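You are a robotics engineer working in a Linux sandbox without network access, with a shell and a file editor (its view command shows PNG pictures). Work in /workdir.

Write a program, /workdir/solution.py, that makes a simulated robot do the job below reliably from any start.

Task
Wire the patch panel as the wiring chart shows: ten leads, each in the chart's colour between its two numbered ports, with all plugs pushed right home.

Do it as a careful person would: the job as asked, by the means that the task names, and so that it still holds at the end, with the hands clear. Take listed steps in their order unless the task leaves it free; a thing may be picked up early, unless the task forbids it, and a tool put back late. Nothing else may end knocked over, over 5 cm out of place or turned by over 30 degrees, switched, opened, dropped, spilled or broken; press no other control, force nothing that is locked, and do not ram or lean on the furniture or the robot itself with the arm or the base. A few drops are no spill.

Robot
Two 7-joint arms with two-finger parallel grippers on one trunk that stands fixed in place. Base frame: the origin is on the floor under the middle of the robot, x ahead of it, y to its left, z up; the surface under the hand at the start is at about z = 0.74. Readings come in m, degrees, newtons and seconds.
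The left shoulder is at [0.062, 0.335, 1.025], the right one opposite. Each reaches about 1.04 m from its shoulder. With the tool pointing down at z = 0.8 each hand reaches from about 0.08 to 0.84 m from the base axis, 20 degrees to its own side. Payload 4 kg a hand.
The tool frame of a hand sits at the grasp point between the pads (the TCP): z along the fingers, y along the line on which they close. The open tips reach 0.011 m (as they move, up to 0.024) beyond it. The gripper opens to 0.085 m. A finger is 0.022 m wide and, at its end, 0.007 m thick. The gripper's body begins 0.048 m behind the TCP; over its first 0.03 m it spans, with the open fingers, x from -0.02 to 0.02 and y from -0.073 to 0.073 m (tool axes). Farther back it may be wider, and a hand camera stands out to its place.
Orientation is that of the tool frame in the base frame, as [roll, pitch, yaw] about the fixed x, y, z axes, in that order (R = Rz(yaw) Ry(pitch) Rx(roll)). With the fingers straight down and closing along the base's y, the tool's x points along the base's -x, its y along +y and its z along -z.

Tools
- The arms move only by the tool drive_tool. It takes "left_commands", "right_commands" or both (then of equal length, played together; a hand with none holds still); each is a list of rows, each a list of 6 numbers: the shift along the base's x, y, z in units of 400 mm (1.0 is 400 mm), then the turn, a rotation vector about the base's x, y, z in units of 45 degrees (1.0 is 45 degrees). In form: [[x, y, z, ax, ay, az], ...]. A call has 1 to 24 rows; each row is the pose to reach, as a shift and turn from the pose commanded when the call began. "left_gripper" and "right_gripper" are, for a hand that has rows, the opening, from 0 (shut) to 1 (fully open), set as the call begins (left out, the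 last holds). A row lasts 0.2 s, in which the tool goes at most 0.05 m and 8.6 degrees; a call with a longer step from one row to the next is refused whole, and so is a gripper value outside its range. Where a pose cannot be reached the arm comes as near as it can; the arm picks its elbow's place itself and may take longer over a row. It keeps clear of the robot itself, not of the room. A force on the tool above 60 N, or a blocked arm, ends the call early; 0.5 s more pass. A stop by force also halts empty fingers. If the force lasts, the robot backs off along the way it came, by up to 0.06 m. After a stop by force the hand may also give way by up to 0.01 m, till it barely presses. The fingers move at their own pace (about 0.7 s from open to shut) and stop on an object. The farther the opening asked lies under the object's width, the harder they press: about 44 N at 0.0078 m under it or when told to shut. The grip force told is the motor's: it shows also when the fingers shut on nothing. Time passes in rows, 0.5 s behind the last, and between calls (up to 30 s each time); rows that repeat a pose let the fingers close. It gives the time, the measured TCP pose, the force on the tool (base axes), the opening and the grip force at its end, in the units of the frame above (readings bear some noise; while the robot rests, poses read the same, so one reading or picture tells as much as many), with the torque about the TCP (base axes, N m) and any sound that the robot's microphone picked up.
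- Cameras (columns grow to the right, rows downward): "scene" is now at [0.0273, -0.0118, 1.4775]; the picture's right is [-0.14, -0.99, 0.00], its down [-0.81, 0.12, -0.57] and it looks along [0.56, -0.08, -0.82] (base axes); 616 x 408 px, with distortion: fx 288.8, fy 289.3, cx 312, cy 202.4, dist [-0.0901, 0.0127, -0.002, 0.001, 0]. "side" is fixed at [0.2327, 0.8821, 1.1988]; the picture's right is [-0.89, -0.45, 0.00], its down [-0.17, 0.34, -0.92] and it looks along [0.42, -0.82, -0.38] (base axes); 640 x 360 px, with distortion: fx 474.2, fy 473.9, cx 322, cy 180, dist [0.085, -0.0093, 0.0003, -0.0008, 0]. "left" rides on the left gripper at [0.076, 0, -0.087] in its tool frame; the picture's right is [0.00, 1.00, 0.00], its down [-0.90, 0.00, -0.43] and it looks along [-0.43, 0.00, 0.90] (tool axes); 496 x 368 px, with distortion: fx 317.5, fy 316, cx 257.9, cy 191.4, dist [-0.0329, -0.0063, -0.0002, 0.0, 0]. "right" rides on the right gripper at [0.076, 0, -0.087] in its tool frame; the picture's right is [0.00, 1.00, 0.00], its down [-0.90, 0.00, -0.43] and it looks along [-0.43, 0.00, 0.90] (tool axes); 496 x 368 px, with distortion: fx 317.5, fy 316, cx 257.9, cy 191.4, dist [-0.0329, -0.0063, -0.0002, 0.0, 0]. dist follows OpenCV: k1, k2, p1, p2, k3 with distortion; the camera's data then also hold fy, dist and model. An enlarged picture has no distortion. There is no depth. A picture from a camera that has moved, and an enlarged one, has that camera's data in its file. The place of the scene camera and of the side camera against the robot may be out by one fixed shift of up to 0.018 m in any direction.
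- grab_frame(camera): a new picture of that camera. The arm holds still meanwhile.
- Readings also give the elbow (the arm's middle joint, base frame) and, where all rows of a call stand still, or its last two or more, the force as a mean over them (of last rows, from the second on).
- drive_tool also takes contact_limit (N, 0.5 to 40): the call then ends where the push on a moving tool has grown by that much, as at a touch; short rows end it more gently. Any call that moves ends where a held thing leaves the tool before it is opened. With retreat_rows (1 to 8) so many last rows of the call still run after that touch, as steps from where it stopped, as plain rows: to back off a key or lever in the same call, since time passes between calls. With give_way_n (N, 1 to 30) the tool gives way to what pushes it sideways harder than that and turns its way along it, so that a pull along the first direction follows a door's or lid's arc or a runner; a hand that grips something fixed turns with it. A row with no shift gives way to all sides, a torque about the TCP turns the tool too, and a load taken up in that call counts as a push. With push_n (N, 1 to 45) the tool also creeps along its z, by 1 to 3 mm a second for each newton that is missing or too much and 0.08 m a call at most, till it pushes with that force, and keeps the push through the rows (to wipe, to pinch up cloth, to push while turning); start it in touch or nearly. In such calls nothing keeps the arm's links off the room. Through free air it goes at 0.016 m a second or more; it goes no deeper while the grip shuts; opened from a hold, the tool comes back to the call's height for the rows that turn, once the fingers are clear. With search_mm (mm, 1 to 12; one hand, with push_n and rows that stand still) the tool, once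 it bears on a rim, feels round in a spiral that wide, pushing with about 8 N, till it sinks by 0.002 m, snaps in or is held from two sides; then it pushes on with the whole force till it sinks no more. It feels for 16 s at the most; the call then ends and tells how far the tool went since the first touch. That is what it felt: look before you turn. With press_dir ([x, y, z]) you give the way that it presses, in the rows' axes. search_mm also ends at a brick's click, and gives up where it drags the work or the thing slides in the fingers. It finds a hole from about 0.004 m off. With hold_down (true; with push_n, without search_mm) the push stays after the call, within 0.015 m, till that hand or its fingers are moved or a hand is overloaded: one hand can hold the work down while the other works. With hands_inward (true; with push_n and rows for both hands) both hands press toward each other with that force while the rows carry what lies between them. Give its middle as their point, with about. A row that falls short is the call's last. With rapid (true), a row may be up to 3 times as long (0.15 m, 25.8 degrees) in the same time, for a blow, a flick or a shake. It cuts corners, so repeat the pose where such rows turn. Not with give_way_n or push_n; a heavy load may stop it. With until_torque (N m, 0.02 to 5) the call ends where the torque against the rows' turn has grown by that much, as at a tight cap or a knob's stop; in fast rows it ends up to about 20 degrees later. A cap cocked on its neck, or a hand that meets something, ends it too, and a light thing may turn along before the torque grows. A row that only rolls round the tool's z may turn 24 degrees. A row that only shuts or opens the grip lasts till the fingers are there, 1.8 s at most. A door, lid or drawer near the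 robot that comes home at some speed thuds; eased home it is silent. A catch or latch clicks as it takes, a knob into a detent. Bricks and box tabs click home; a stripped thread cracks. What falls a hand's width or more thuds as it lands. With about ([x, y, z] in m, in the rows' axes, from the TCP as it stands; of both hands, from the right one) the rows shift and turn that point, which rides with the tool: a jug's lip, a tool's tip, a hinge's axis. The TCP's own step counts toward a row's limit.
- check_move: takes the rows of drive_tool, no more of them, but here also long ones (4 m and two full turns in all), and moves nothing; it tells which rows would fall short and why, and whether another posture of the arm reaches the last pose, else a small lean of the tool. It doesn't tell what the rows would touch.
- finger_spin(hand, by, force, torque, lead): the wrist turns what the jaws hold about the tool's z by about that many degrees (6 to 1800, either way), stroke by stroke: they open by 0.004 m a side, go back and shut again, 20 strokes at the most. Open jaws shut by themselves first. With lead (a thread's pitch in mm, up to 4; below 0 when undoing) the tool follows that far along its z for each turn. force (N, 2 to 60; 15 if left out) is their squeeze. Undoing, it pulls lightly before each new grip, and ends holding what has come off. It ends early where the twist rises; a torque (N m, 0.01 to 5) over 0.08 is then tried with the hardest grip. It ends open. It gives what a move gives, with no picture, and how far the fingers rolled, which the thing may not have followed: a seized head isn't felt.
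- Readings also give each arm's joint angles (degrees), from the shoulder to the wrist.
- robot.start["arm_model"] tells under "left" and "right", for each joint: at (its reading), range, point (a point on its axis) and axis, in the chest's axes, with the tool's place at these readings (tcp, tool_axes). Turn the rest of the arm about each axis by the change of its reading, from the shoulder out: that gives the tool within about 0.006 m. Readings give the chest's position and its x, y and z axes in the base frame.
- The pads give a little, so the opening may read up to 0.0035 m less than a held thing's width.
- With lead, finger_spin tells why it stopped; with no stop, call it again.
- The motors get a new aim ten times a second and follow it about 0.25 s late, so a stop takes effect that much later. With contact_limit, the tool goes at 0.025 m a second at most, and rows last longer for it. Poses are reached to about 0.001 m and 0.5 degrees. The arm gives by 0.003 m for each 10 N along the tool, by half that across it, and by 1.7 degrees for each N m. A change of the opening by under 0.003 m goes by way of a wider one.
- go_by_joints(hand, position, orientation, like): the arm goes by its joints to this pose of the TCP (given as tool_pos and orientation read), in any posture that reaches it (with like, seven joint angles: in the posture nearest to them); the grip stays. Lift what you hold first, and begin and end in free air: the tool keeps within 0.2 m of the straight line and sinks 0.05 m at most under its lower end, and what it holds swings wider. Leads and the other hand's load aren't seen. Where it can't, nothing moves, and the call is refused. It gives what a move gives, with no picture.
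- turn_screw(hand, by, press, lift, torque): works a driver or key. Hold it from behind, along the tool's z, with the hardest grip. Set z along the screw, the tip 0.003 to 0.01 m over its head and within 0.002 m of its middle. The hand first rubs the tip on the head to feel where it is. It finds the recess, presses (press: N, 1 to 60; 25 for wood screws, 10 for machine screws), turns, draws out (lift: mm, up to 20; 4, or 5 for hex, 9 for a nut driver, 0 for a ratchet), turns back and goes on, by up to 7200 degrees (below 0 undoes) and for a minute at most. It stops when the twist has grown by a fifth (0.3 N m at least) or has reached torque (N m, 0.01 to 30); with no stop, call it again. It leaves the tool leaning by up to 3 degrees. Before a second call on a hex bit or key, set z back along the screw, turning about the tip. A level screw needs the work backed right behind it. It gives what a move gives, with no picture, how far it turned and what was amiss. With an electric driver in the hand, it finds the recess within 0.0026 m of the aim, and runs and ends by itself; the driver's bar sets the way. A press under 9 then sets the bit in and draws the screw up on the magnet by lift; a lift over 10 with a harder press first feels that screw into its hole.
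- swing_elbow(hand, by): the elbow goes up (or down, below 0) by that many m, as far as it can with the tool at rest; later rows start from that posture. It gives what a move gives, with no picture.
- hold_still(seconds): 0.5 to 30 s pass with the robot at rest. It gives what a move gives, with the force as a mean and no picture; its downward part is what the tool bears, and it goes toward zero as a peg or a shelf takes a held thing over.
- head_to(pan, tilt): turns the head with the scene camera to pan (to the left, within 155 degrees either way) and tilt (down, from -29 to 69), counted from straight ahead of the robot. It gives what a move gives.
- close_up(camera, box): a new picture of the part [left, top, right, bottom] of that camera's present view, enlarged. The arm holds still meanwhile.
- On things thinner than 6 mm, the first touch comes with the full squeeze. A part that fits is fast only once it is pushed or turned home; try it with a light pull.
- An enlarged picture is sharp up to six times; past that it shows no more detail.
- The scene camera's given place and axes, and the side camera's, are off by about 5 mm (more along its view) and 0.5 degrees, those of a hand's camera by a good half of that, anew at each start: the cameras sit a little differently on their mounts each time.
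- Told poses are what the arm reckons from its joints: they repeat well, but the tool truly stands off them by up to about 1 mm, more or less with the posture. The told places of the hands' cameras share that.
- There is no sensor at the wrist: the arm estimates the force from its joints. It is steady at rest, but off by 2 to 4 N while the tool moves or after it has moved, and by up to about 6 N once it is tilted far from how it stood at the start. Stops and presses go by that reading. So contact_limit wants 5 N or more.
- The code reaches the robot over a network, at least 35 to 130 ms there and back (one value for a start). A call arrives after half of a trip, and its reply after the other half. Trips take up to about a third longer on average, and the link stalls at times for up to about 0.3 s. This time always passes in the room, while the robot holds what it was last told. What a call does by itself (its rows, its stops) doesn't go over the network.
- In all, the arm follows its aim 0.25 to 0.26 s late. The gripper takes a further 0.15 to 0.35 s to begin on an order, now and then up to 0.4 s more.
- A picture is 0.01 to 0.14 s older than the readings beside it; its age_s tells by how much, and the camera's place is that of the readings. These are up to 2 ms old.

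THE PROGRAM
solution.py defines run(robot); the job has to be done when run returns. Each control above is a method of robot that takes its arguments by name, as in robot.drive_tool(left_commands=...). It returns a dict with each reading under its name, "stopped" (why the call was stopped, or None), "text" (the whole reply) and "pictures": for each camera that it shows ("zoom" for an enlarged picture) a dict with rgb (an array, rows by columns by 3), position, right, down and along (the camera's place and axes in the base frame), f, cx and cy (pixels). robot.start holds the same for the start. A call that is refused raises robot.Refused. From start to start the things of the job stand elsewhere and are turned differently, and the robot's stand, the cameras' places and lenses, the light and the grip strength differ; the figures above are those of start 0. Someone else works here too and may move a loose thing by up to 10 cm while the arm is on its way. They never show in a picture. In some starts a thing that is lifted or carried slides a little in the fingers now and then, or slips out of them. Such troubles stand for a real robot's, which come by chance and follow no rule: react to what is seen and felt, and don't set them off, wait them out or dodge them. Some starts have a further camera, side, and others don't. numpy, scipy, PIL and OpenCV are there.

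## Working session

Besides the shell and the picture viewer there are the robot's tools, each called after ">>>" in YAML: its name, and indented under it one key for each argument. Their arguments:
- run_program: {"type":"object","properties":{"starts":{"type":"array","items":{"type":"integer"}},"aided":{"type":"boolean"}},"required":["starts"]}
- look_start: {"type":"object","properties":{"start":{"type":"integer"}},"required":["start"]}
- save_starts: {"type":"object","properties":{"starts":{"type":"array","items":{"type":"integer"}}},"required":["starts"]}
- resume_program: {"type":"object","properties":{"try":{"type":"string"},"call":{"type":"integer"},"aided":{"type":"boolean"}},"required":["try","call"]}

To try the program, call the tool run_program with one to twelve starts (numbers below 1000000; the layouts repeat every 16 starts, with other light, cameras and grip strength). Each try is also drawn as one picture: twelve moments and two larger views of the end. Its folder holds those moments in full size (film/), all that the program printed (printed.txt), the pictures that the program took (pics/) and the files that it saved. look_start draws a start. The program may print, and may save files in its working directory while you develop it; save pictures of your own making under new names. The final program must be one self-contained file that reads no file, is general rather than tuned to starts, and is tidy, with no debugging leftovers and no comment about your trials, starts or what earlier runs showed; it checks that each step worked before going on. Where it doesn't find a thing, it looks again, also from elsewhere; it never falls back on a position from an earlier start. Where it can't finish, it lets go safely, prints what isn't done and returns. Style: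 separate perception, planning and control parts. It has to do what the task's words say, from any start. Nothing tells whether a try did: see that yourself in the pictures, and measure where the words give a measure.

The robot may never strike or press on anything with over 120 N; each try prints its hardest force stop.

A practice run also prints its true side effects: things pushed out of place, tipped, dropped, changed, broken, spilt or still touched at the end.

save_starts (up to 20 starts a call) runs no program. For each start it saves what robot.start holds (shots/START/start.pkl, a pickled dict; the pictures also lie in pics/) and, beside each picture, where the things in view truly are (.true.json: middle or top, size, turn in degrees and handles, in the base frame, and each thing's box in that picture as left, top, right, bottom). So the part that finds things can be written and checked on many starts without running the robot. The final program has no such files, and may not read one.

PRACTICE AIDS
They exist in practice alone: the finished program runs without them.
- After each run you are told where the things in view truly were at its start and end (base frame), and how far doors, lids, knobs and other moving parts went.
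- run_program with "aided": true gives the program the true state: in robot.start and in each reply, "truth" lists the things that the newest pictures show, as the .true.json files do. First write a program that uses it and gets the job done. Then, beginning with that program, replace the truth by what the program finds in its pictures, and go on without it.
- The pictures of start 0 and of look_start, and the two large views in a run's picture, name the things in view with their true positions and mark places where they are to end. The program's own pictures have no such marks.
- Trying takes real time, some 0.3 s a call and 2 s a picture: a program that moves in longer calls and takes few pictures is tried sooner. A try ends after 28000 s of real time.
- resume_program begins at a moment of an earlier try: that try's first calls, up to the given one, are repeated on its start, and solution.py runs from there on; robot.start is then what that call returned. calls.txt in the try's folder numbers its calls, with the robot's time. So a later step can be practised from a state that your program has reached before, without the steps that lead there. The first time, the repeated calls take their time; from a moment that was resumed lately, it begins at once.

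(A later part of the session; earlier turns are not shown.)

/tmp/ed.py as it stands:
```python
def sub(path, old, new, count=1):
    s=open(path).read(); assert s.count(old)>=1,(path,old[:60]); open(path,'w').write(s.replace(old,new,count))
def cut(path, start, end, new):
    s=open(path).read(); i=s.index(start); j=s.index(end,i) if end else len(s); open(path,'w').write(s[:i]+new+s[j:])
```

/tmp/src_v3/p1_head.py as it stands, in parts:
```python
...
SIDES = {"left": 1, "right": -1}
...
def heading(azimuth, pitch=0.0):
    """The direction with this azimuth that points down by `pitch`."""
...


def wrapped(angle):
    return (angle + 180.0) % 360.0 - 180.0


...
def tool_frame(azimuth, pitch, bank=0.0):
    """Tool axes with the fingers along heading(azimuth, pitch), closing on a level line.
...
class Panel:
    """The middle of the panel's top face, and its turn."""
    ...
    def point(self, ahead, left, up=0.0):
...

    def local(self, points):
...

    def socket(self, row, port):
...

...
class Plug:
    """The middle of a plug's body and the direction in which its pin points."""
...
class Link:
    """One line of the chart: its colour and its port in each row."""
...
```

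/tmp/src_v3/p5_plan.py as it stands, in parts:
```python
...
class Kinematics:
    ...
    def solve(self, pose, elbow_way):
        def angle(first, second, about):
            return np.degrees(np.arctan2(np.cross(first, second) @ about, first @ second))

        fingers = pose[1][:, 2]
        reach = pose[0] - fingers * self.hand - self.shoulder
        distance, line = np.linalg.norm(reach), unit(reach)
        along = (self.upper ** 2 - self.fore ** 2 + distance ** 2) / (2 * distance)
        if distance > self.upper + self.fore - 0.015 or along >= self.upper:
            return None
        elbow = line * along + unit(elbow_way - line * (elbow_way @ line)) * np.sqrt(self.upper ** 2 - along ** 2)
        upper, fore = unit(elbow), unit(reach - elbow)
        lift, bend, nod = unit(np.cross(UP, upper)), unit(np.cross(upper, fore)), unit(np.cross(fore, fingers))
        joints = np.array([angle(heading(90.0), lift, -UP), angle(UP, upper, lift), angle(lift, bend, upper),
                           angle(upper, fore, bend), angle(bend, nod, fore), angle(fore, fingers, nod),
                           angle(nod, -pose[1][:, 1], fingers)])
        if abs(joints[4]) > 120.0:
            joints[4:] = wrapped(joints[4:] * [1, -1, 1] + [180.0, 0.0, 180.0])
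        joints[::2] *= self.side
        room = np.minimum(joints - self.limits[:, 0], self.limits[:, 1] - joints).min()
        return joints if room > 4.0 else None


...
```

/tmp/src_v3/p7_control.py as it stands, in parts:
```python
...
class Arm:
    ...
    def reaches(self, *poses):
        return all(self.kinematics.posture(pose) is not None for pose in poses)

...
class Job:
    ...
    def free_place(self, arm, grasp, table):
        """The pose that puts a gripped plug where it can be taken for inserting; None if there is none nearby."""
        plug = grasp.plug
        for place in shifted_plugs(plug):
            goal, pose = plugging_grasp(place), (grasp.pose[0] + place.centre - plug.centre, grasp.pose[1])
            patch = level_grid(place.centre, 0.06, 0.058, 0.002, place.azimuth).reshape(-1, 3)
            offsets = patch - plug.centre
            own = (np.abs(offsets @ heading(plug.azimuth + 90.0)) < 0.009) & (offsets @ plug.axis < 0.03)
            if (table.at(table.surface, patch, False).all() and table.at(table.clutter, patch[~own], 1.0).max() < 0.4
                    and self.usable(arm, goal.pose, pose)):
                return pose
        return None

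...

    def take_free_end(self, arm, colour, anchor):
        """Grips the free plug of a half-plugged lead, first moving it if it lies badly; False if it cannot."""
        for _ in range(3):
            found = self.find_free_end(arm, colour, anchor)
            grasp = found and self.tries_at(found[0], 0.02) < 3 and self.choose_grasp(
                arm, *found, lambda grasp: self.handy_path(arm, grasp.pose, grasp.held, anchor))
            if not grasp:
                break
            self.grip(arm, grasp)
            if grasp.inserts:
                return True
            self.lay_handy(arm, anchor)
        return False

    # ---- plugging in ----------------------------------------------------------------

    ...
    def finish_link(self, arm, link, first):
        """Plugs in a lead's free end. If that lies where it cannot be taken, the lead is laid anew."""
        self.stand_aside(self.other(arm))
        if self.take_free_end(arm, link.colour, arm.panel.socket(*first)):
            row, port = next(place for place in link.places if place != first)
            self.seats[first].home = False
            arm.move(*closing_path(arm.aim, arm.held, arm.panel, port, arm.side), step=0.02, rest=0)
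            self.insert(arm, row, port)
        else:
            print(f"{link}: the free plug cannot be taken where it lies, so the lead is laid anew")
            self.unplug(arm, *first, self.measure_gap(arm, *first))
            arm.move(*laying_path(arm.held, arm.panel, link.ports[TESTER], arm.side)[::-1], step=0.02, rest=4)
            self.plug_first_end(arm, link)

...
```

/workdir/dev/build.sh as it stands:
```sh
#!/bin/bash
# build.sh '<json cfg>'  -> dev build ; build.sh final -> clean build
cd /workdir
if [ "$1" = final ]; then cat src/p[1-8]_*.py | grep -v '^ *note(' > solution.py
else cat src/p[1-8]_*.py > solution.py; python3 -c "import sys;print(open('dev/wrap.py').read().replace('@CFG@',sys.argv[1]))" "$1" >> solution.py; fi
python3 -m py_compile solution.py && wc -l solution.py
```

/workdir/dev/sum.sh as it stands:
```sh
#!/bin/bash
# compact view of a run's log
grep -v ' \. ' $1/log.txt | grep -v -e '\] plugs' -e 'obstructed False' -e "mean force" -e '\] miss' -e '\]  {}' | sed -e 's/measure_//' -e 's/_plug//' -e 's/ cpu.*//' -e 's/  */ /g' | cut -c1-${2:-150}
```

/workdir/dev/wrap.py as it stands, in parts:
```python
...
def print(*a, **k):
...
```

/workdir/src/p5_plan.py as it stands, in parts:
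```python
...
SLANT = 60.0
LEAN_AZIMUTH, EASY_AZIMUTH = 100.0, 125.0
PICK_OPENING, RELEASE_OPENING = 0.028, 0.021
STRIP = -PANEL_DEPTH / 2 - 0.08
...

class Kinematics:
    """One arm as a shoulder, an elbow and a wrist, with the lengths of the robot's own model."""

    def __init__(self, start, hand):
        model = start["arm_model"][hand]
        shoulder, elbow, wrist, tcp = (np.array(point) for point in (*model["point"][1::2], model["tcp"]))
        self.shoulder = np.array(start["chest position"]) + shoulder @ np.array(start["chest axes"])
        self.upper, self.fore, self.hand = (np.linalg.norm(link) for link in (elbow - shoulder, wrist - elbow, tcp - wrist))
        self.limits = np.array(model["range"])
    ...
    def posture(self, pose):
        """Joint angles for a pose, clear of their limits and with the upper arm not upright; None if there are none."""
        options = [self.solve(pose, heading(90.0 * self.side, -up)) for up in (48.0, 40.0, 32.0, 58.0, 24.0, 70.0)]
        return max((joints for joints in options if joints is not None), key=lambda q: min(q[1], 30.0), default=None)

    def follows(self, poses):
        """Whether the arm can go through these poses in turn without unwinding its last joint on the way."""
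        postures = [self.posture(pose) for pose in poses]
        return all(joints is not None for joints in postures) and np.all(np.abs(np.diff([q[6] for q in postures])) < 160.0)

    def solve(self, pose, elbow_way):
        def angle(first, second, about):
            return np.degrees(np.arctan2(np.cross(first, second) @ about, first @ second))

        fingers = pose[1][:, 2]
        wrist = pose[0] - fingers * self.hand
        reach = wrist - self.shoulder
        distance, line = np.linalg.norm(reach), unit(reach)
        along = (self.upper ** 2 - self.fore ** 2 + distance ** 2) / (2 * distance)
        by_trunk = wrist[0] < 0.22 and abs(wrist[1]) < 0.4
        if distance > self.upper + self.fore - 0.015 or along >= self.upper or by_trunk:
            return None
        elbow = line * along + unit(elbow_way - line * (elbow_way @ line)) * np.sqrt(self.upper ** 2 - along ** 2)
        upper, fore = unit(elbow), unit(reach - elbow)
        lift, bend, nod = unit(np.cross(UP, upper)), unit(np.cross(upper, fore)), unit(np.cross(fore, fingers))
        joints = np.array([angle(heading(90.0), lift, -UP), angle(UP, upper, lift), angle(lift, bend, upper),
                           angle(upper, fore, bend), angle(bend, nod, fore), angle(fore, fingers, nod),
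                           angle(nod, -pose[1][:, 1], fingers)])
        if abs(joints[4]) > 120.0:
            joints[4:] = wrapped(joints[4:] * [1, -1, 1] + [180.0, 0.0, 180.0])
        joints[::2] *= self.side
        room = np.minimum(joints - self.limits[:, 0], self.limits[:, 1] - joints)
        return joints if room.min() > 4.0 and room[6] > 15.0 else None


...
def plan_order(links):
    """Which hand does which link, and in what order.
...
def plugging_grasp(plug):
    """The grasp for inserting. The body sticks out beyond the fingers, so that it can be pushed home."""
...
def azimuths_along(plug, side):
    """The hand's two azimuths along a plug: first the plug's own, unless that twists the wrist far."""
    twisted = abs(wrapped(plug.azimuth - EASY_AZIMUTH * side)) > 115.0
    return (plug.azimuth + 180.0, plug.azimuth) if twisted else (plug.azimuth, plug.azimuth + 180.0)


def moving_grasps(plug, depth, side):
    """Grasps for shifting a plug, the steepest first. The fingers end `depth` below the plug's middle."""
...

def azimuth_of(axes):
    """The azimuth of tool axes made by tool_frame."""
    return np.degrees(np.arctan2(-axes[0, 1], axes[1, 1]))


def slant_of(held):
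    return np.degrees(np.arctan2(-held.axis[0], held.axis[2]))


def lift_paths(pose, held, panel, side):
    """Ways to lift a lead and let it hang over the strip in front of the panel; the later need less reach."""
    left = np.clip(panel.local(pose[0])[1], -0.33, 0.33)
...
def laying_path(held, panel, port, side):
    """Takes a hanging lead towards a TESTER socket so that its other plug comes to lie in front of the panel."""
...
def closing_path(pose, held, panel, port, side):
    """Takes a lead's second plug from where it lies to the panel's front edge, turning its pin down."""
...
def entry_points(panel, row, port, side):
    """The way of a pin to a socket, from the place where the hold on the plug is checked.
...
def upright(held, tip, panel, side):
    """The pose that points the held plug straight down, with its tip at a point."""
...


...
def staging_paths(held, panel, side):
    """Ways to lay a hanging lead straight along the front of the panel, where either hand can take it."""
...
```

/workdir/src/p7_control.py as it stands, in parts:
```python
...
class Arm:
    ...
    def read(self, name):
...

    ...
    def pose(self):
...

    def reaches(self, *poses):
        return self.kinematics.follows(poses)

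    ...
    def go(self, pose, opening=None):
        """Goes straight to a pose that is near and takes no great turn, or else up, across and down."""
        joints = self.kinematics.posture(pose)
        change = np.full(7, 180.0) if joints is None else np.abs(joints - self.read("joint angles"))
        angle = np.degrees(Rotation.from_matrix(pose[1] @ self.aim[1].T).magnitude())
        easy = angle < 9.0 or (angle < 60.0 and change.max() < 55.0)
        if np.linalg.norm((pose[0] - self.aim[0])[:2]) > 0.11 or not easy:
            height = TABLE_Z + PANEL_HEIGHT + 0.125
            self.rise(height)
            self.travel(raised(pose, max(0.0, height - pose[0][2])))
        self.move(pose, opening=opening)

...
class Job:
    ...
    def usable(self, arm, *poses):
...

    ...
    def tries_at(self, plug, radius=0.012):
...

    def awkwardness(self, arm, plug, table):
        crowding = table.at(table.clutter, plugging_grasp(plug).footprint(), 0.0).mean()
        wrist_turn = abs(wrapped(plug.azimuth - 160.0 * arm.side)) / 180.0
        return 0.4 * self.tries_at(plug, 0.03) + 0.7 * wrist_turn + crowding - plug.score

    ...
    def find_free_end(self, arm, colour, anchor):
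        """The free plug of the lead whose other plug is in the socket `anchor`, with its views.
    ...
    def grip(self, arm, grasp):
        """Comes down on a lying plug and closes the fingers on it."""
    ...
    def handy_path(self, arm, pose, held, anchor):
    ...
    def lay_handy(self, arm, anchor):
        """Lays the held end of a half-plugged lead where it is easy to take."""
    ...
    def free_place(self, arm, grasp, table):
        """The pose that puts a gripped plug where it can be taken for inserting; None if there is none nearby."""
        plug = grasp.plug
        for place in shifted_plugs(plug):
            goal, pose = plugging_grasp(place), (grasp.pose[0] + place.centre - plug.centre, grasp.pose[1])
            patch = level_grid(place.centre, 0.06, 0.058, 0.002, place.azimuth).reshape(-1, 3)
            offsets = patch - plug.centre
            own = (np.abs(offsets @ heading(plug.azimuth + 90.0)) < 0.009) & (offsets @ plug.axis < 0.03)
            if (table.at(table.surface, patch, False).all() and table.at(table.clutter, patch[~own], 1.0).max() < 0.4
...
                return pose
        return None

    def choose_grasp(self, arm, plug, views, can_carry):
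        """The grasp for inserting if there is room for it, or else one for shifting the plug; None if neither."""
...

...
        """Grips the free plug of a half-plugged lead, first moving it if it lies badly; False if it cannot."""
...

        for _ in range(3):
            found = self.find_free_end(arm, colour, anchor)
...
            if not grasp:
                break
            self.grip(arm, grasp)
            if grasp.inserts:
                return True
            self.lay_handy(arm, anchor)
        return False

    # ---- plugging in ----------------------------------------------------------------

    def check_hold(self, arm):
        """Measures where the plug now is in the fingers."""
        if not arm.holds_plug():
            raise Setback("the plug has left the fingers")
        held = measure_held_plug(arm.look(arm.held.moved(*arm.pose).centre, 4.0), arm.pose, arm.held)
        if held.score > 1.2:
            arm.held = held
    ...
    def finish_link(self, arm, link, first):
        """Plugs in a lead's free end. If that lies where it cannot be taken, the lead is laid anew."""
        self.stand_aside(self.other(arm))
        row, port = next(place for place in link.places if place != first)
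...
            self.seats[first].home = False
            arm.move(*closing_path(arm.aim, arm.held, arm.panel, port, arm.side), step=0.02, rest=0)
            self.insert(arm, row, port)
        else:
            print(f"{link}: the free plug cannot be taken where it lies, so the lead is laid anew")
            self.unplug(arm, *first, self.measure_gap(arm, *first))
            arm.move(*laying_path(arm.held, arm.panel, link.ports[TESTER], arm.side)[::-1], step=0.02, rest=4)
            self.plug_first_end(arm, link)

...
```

```bash
cd /workdir; cat > /tmp/e.py <<'EOF'
exec(open('dev/ed.py').read())
P='src/p5_plan.py'; C='src/p7_control.py'
sub(C,'and self.usable(arm, goal.pose, pose)):','and self.usable(arm, goal.pose) and self.usable(arm, pose)):')
cut(C,'    def take_free_end(','    # ---- plugging in','''    def take_free_end(self, arm, colour, anchor, port):
        """Grips the free plug of a half-plugged lead, first moving it if it lies badly; False if it cannot."""
        def can_carry(grasp):
            onward = closing_path(grasp.pose, grasp.held, arm.panel, port, arm.side) if grasp.inserts else []
            return arm.reaches(*onward) and self.handy_path(arm, grasp.pose, grasp.held, anchor)

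        for _ in range(3):
            found = self.find_free_end(arm, colour, anchor)
            grasp = found and self.tries_at(found[0], 0.02) < 3 and self.choose_grasp(arm, *found, can_carry)
            if not grasp:
                break
            self.grip(arm, grasp)
            if grasp.inserts:
                return True
            self.lay_handy(arm, anchor)
        return False

''')
sub(C,'''        if self.take_free_end(arm, link.colour, arm.panel.socket(*first)):
            row, port = next(place for place in link.places if place != first)
''','''        row, port = next(place for place in link.places if place != first)
        if self.take_free_end(arm, link.colour, arm.panel.socket(*first), port):
''')
sub(C,'angle < 60.0 and change.max() < 50.0','angle < 60.0 and change.max() < 55.0')
EOF
python3 /tmp/e.py; cat > dev/reach.py <<'EOF'
exec(open('/workdir/dev/lib.py').read())
import warnings
cks={}
for f in sorted(glob.glob('/workdir/runs/01[36]_start*/')):
    c=sorted(glob.glob(f+'ck_*.pkl'))
    if c: cks[int(f.split('start')[1][:-1])%16]=c[0]
print(sorted(cks))
links=[Link(c,(f,t)) for t,f,c in [(1,2,'red'),(2,3,'blue'),(3,4,'yellow'),(5,5,'black'),(7,6,'green'),(8,7,'red'),(9,8,'black'),(10,9,'blue'),(11,11,'green'),(12,12,'yellow')]]
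for lay,c in sorted(cks.items()):
    st=pickle.load(open(c,'rb')); out=[]
    for h,d in st['arms'].items():
        k=Kinematics.__new__(Kinematics); k.__dict__.update(d['k']); panel=Panel(*d['panel']); side=SIDES[h]
        plug=Plug('red',np.array([.4,0,.746]),heading(180.))
        gs=[plugging_grasp(plug)]+list(moving_grasps(plug,0.0045,side))
        out.append((h,[next((i for i,p in enumerate(staging_paths(g.held,panel,side)) if k.follows(p)),None) for g in gs]))
        held=gs[0].held
        for hh,l in plan_order(links):
            if hh!=h: continue
            lp=laying_path(held,panel,l.ports[1],side)+[upright(held,p,panel,side) for p in entry_points(panel,1,l.ports[1],side)]
            if not k.follows(lp): out.append(('LAY',h,l.ports))
            c0=panel.local(panel.socket(1,l.ports[1]))[1]
            ok=[]
            for az in range(-180,180,20):
                g=plugging_grasp(Plug('red',panel.point(-.14,c0+.033*side,-0.03),heading(az*side,30)))
                ok.append(int(k.follows(closing_path(g.pose,g.held,panel,l.ports[0],side)+[upright(held,p,panel,side) for p in entry_points(panel,0,l.ports[0],side)])))
            out.append(''.join(map(str,ok)))
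    print(lay,panel.centre[:2].round(2),round(panel.yaw),out)
EOF
python3 dev/reach.py
```

```text
[0, 1, 2, 3, 4, 5, 6, 8, 10, 11, 12, 13, 14, 15]
0 [ 0.58 -0.02] 0 [('left', [0, 0, 0, 0, 0, 0, 0, 0, 0, 1, 0]), '111111011111111111', '111111011111111111', '111111011111111111', '111111011111111111', '111111011111111111', ('right', [0, 0, 0, 0, 0, 0, 0, 0, 0, 0, 0]), '111111011111111111', '111111011111111111', '111111011111111111', '111111011111111111', '111111011111111111']
1 [0.58 0.13] 0 [('left', [0, 0, 0, 0, 0, 0, 0, 0, 0, 0, 0]), '111111011111111111', '111111011111111111', '111111011111111111', '111110011111111111', '111110011111111111', ('right', [0, 0, 0, 0, 0, 0, 1, 1, 1, 3, 1]), '111111011111111111', '111111011111111111', '111111011111111111', '111111011111111111', '111111011111111111']
2 [0.53 0.08] 0 [('left', [0, 0, 0, 0, 0, 0, 0, 0, 0, 0, 0]), '111110011111111111', '111111011111111111', '111111011111111111', '111111011111111111', '111111011111111111', ('right', [0, 0, 0, 0, 0, 0, 0, 0, 0, 1, 0]), '111110011111111111', '111110011111111111', '111110011111111111', '111110011111111111', '111111011111111111']
3 [0.53 0.08] 0 [('left', [0, 0, 0, 0, 0, 0, 0, 0, 0, 0, 0]), '111110011111111111', '111111011111111111', '111111011111111111', '111111011111111111', '111111011111111111', ('right', [0, 0, 0, 0, 0, 0, 0, 0, 0, 1, 0]), '111110001111111111', '111110011111111111', '111110011111111111', '111110011111111111', '111111011111111111']
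4 [0.58 0.13] 0 [('left', [0, 0, 0, 0, 0, 0, 0, 0, 0, 0, 0]), '111111011111111111', '111111011111111111', '111111011111111111', '111110011111111111', '111110011111111111', ('right', [0, 0, 0, 0, 0, 0, 1, 2, 1, 3, 1]), '111111011111111111', '000000000000000000', '111111011111111111', '111111011111111111', '111111011111111111']
5 [0.53 0.13] 0 [('left', [0, 0, 0, 0, 0, 0, 0, 0, 0, 0, 0]), '111111011111111111', '111111011111111111', '111111011111111111', '111111011111111111', '111111011111111111', ('right', [0, 0, 0, 0, 0, 0, 0, 1, 0, 2, 0]), '111110001111111111', '111110011111111111', '111110011111111111', '111110011111111111', '111110011111111111']
6 [ 0.58 -0.02] 0 [('left', [0, 0, 0, 0, 0, 0, 0, 0, 0, 1, 0]), '111111011111111111', '111111011111111111', '111111011111111111', '111111011111111111', '111111011111111111', ('right', [0, 0, 0, 0, 0, 0, 0, 0, 0, 0, 0]), '111111011111111111', '111111011111111111', '111111011111111111', '111111011111111111', '111110011111111111']
8 [0.53 0.18] 0 [('left', [0, 0, 0, 0, 0, 0, 0, 0, 0, 0, 0]), '111111011111111111', '111111011111111111', '111111011111111111', '111110011111111111', '111110011111111111', ('right', [0, 0, 0, 0, 0, 0, 1, 2, 1, 3, 1]), ('LAY', 'right', (7, 8)), '111110001111111111', '111110001111111111', '111110001111111111', '111110001111111111', '111110011111111111']
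10 [0.63 0.13] 0 [('left', [0, 0, 0, 0, 0, 0, 0, 0, 0, 0, 0]), '111111011111111111', '111111011111111111', '111110011111111111', '111110011111111111', '111110001111111111', ('right', [0, 0, 0, 0, 0, 0, 1, 2, 1, 3, 1]), '111111011111111111', '111111011111111111', '111111011111111111', '111111011111111111', '111111011111111111']
11 [0.48 0.03] 0 [('left', [0, 0, 0, 0, 0, 2, 0, 0, 0, 0, 0]), '000000000000000000', '000000000000000000', '000000000000000000', '111110011111111111', '111110011111111111', ('right', [0, 0, 0, 0, 0, 0, 0, 0, 0, 0, 0]), '111110001111111111', '000000000000000000', '000000000000000000', '000000000000000000', '111110011111111111']
12 [0.53 0.18] 0 [('left', [0, 0, 0, 0, 0, 0, 0, 0, 0, 0, 0]), '111111011111111111', '111111011111111111', '111111011111111111', '111110011111111111', '111110011111111111', ('right', [0, 0, 0, 0, 0, 0, 1, 2, 1, 3, 1]), ('LAY', 'right', (7, 8)), '111110001111111111', ('LAY', 'right', (8, 9)), '111110001111111111', '111110001111111111', '111110001111111111', '000000000000000000']
13 [0.53 0.13] 0 [('left', [0, 0, 0, 0, 0, 0, 0, 0, 0, 0, 0]), '111111011111111111', '111111011111111111', '111111011111111111', '111111011111111111', '111111011111111111', ('right', [0, 0, 0, 0, 0, 0, 0, 1, 0, 2, 0]), '111110001111111111', '111110011111111111', '111110011111111111', '111110011111111111', '000000000000000000']
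14 [0.58 0.18] 0 [('left', [0, 0, 0, 0, 0, 0, 0, 0, 0, 0, 0]), '111111111111111111', '111110011111111111', '111110011111111111', '111110011111111111', '111110001111111111', ('right', [0, 0, 0, 0, 0, 0, 2, 3, 2, 4, 2]), '111111011111111111', '111111011111111111', '111111011111111111', '111111011111111111', '000000000000000000']
15 [0.58 0.18] 0 [('left', [0, 0, 0, 0, 0, 0, 0, 0, 0, 0, 0]), '111111111111111111', '111110011111111111', '111110011111111111', '111110011111111111', '111110001111111111', ('right', [0, 0, 0, 0, 0, 0, 2, 2, 2, 4, 2]), '111110011111111111', '111111011111111111', '111111011111111111', '111111011111111111', '000000000000000000']
```

```bash
cd /workdir; cat > /tmp/e.py <<'EOF'
exec(open('dev/ed.py').read())
P='src/p5_plan.py'; C='src/p7_control.py'
cut(P,'    def follows(','    def solve(','''    def follows(self, poses):
        """Whether the arm can go straight through these poses, without the wrist having to unwind on the way."""
        twists = [wrapped(azimuth_of(axes) - EASY_AZIMUTH * self.side) for _, axes in poses]
        return np.all(np.abs(np.diff(twists)) < 170.0) and all(self.posture(pose) is not None for pose in poses)

''')
sub(P,'100.0, 125.0\n','100.0, 115.0\n')
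EOF
python3 /tmp/e.py; python3 dev/reach.py | sed -e "s/'//g" -e 's/111111111/+/g'
```

```text
[0, 1, 2, 3, 4, 5, 6, 8, 10, 11, 12, 13, 14, 15]
0 [ 0.58 -0.02] 0 [(left, [0, 0, 0, 0, 0, 0, 0, 0, 0, 1, 0]), 1111110+11, 1111110+11, 1111110+11, 1111110+11, 1111110+11, (right, [0, 0, 0, 0, 0, 0, 0, 0, 0, 0, 0]), 1111110+11, 1111110+11, 1111110+11, 1111110+11, 1111110+11]
1 [0.58 0.13] 0 [(left, [0, 0, 0, 0, 0, 0, 0, 0, 0, 0, 0]), 1111110+11, 1111110+11, 1111110+11, 1111110+11, 1111110+11, (right, [0, 0, 0, 0, 0, 0, 1, 1, 1, 3, 1]), 1111110+11, 1111110+11, 1111110+11, 1111110+11, 1111110+11]
2 [0.53 0.08] 0 [(left, [0, 0, 0, 0, 0, 0, 0, 0, 0, 0, 0]), 1111100+11, 1111110+11, 1111110+11, 1111110+11, 1111110+11, (right, [0, 0, 0, 0, 0, 0, 0, 0, 0, 1, 0]), 1111100+11, 1111100+11, 1111100+11, 1111100+11, 1111110+11]
3 [0.53 0.08] 0 [(left, [0, 0, 0, 0, 0, 0, 0, 0, 0, 0, 0]), 1111100+11, 1111110+11, 1111110+11, 1111110+11, 1111110+11, (right, [0, 0, 0, 0, 0, 0, 0, 0, 0, 1, 0]), 1111100+11, 1111100+11, 1111100+11, 1111100+11, 1111110+11]
4 [0.58 0.13] 0 [(left, [0, 0, 0, 0, 0, 0, 0, 0, 0, 0, 0]), 1111110+11, 1111110+11, 1111110+11, 1111110+11, 1111110+11, (right, [0, 0, 0, 0, 0, 0, 1, 2, 1, 3, 1]), 1111110+11, 1111110+11, 1111110+11, 1111110+11, 1111110+11]
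5 [0.53 0.13] 0 [(left, [0, 0, 0, 0, 0, 0, 0, 0, 0, 0, 0]), 1111110+11, 1111110+11, 1111110+11, 1111110+11, 1111110+11, (right, [0, 0, 0, 0, 0, 0, 0, 1, 0, 2, 0]), 1111100+11, 1111100+11, 1111100+11, 1111100+11, 1111100+11]
6 [ 0.58 -0.02] 0 [(left, [0, 0, 0, 0, 0, 0, 0, 0, 0, 1, 0]), 1111110+11, 1111110+11, 1111110+11, 1111110+11, 1111110+11, (right, [0, 0, 0, 0, 0, 0, 0, 0, 0, 0, 0]), 1111110+11, 1111110+11, 1111110+11, 1111110+11, 1111110+11]
8 [0.53 0.18] 0 [(left, [0, 0, 0, 0, 0, 0, 0, 0, 0, 0, 0]), 1111110+11, 1111110+11, 1111110+11, 1111110+11, 1111110+11, (right, [0, 0, 0, 0, 0, 0, 1, 2, 1, 3, 1]), 1111100+11, 1111100+11, 1111100+11, 1111100+11, 1111100+11]
10 [0.63 0.13] 0 [(left, [0, 0, 0, 0, 0, 0, 0, 0, 0, 0, 0]), 1111110+11, 1111110+11, 1111110+11, 1111110+11, 11111100+1, (right, [0, 0, 0, 0, 0, 0, 1, 2, 1, 3, 1]), 1111110+11, 1111110+11, 1111110+11, 1111110+11, 1111110+11]
11 [0.48 0.03] 0 [(left, [0, 0, 0, 0, 0, 2, 0, 0, 0, 0, 0]), 000000000000000000, 000000000000000000, 000000000000000000, 1111100+11, 1111100+11, (right, [0, 0, 0, 0, 0, 0, 0, 0, 0, 0, 0]), 1111110+11, 1111110+11, 000000000000000000, 000000000000000000, 1111110+11]
12 [0.53 0.18] 0 [(left, [0, 0, 0, 0, 0, 0, 0, 0, 0, 0, 0]), 1111110+11, 1111110+11, 1111110+11, 1111110+11, 1111110+11, (right, [0, 0, 0, 0, 0, 0, 1, 2, 1, 3, 1]), 1111100+11, 1111100+11, 1111100+11, 1111100+11, 1111100+11]
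13 [0.53 0.13] 0 [(left, [0, 0, 0, 0, 0, 0, 0, 0, 0, 0, 0]), 1111110+11, 1111110+11, 1111110+11, 1111110+11, 1111110+11, (right, [0, 0, 0, 0, 0, 0, 0, 1, 0, 2, 0]), 1111100+11, 1111100+11, 1111100+11, 1111100+11, 1111100+11]
14 [0.58 0.18] 0 [(left, [0, 0, 0, 0, 0, 0, 0, 0, 0, 0, 0]), 1111110+11, 1111110+11, 1111110+11, 1111110+11, 11111100+1, (right, [0, 0, 0, 0, 0, 0, 2, 3, 2, 4, 2]), 1111110+11, 1111110+11, 1111110+11, 1111110+11, 1111110+11]
15 [0.58 0.18] 0 [(left, [0, 0, 0, 0, 0, 0, 0, 0, 0, 0, 0]), 1111110+11, 1111110+11, 1111110+11, 1111110+11, 11111100+1, (right, [0, 0, 0, 0, 0, 0, 2, 2, 2, 4, 2]), 1111100+11, 1111110+11, 1111110+11, 1111110+11, 1111110+11]
```

```bash
cd /workdir; cat > /tmp/e.py <<'EOF'
exec(open('dev/ed.py').read())
P='src/p5_plan.py'; C='src/p7_control.py'
cut(P,'    def follows(','    def solve(','')
sub(P,'''        options = [self.solve(pose''','''        if twist(azimuth_of(pose[1]), self.side) > 140.0:
            return None
        options = [self.solve(pose''')
sub(P,'''        room = np.minimum(joints - self.limits[:, 0], self.limits[:, 1] - joints)
        return joints if room.min() > 4.0 and room[6] > 15.0 else None
''','''        room = np.minimum(joints - self.limits[:, 0], self.limits[:, 1] - joints).min()
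        return joints if room > 4.0 else None
''')
sub(P,'''    twisted = abs(wrapped(plug.azimuth - EASY_AZIMUTH * side)) > 115.0
    return (plug.azimuth + 180.0, plug.azimuth) if twisted else (plug.azimuth, plug.azimuth + 180.0)
''','''    own, opposite = plug.azimuth, plug.azimuth + 180.0
    return (own, opposite) if twist(own, side) < 120.0 else (opposite, own)
''')
sub(P,'''class Kinematics:''','''def azimuth_of(axes):
    """The azimuth of tool axes made by tool_frame."""
    return np.degrees(np.arctan2(-axes[0, 1], axes[1, 1]))


def twist(azimuth, side):
    """How far a hand at this azimuth is turned from the middle of its wrist's range."""
    return abs(wrapped(azimuth - EASY_AZIMUTH * side))


class Kinematics:''')
s=open(P).read(); i=s.rindex('def azimuth_of'); j=s.index('def slant_of'); open(P,'w').write(s[:i]+s[j:])
sub(C,'return self.kinematics.follows(poses)','return all(self.kinematics.posture(pose) is not None for pose in poses)')
sub(C,'self.usable(arm, goal.pose) and self.usable(arm, pose)):','self.usable(arm, goal.pose, pose)):')
cut(C,'    def take_free_end(','    # ---- plugging in','''    def take_free_end(self, arm, colour, anchor):
        """Grips the free plug of a half-plugged lead, first moving it if it lies badly; False if it cannot."""
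        for _ in range(3):
            found = self.find_free_end(arm, colour, anchor)
            grasp = found and self.tries_at(found[0], 0.02) < 3 and self.choose_grasp(
                arm, *found, lambda grasp: self.handy_path(arm, grasp.pose, grasp.held, anchor))
            if not grasp:
                break
            self.grip(arm, grasp)
            if grasp.inserts:
                return True
            self.lay_handy(arm, anchor)
        return False

''')
sub(C,'''        row, port = next(place for place in link.places if place != first)
        if self.take_free_end(arm, link.colour, arm.panel.socket(*first), port):
''','''        if self.take_free_end(arm, link.colour, arm.panel.socket(*first)):
            row, port = next(place for place in link.places if place != first)
''')
sub(C,"wrist_turn = abs(wrapped(plug.azimuth - 160.0 * arm.side)) / 180.0","wrist_turn = abs(wrapped(plug.azimuth - 150.0 * arm.side)) / 180.0")
EOF
python3 /tmp/e.py; sed -i 's/k.follows(\(.*\))/all(k.posture(q_) is not None for q_ in \1)/' dev/reach.py; grep -n "q_" dev/reach.py
```

```text
15:        out.append((h,[next((i for i,p in enumerate(staging_paths(g.held,panel,side)) if all(k.posture(q_) is not None for q_ in p)),None) for g in gs]))
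20:            if not all(k.posture(q_) is not None for q_ in lp): out.append(('LAY',h,l.ports))
25:                ok.append(int(all(k.posture(q_) is not None for q_ in closing_path(g.pose,g.held,panel,l.ports[0],side)+[upright(held,p,panel,side) for p in entry_points(panel,0,l.ports[0],side)])))
```

```bash
cd /workdir; dev/build.sh '{"links":1,"resume":"/workdir/runs/016_start101/ck_0195.pkl"}'
```

```text
1663 solution.py
```

>>> resume_program:
  try: "016_start101"
  call: 195

```text
start 101: the program ran to its end; ended at 473 s after 79 calls; force stops 0; side effects: none; picture: runs/018_start101/film.png
truly, at the start (base frame, m): red patch lead middle [0.558, -0.136, 0.743]; red plug middle [0.704, -0.127, 0.746], turned -90.0 degrees; red plug middle [0.412, -0.128, 0.746], turned -90.0 degrees; blue patch lead middle [0.515, 0.48, 0.743]; blue plug middle [0.661, 0.47, 0.746], turned -91.0 degrees; blue plug middle [0.369, 0.474, 0.746], turned -91.0 degrees; yellow patch lead middle [0.571, -0.321, 0.743]; yellow plug middle [0.717, -0.323, 0.746], turned -94.0 degrees; yellow plug middle [0.426, -0.303, 0.746], turned -94.0 degrees; black patch lead middle [0.523, 0.383, 0.743]; black plug middle [0.669, 0.391, 0.746], turned -84.0 degrees; black plug middle [0.379, 0.358, 0.746], turned -83.0 degrees; green patch lead middle [0.595, -0.251, 0.743]; green plug middle [0.738, -0.281, 0.746], turned -104.0 degrees; green plug middle [0.454, -0.21, 0.746], turned -99.0 degrees; red patch lead middle [0.593, 0.569, 0.743]
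truly, at the end (base frame, m): red patch lead middle [0.534, 0.132, 0.855]; red plug middle [0.483, 0.114, 0.797], turned -180.0 degrees; red plug middle [0.573, 0.082, 0.797], turned -20.0 degrees; blue patch lead middle [0.515, 0.48, 0.743]; blue plug middle [0.661, 0.47, 0.746], turned -91.0 degrees; blue plug middle [0.369, 0.475, 0.746], turned -91.0 degrees; yellow patch lead middle [0.571, -0.321, 0.743]; yellow plug middle [0.717, -0.323, 0.746], turned -94.0 degrees; yellow plug middle [0.426, -0.303, 0.746], turned -94.0 degrees; black patch lead middle [0.523, 0.383, 0.743]; black plug middle [0.669, 0.391, 0.746], turned -84.0 degrees; black plug middle [0.379, 0.358, 0.746], turned -83.0 degrees; green patch lead middle [0.595, -0.251, 0.743]; green plug middle [0.738, -0.281, 0.746], turned -104.0 degrees; green plug middle [0.454, -0.21, 0.746], turned -99.0 degrees; red patch lead middle [0.593, 0.569, 0.743]
end 473.4 calls 274 filled 8
```

```bash
cd /workdir; dev/sum.sh runs/018_start101; dev/build.sh '{}'
```

```text
[195 0s] === WIRE right blue lead, TESTER 10 to FIXTURE 9 checkpoint 195
[209 365s] lying blue [0.3677 0.5086 0.7455] az 180 pitch -0 low -0.3 score 0.84 
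[232 410s] lying blue [ 0.3604 -0.0077 0.7462] az -93 pitch -0 low -0.4 score 0.82 
[242 429s] held blue score 2.82 dtip ax 0.4 n -0.6 y 0.2 rot 0.2 
[244 433s] entered 1 10 [-0.2 -0.1 -4.9]
[249 438s] seating_gap blue 0.6 
[257 449s] lying blue [ 0.3994 -0.0143 0.7618] az -145 pitch 47 low -0.4 score 0.78 
[264 462s] held blue score 2.34 dtip ax 0.2 n -1.0 y 0.4 rot -1.6 
[266 465s] entered 0 9 [-0. 0. -4.8]
[271 470s] seating_gap blue 0.7 
[273 472s] seating_gap blue 0.4 
[274 473s] === WIRE right green lead, TESTER 11 to FIXTURE 11 checkpoint 274
1663 solution.py
```

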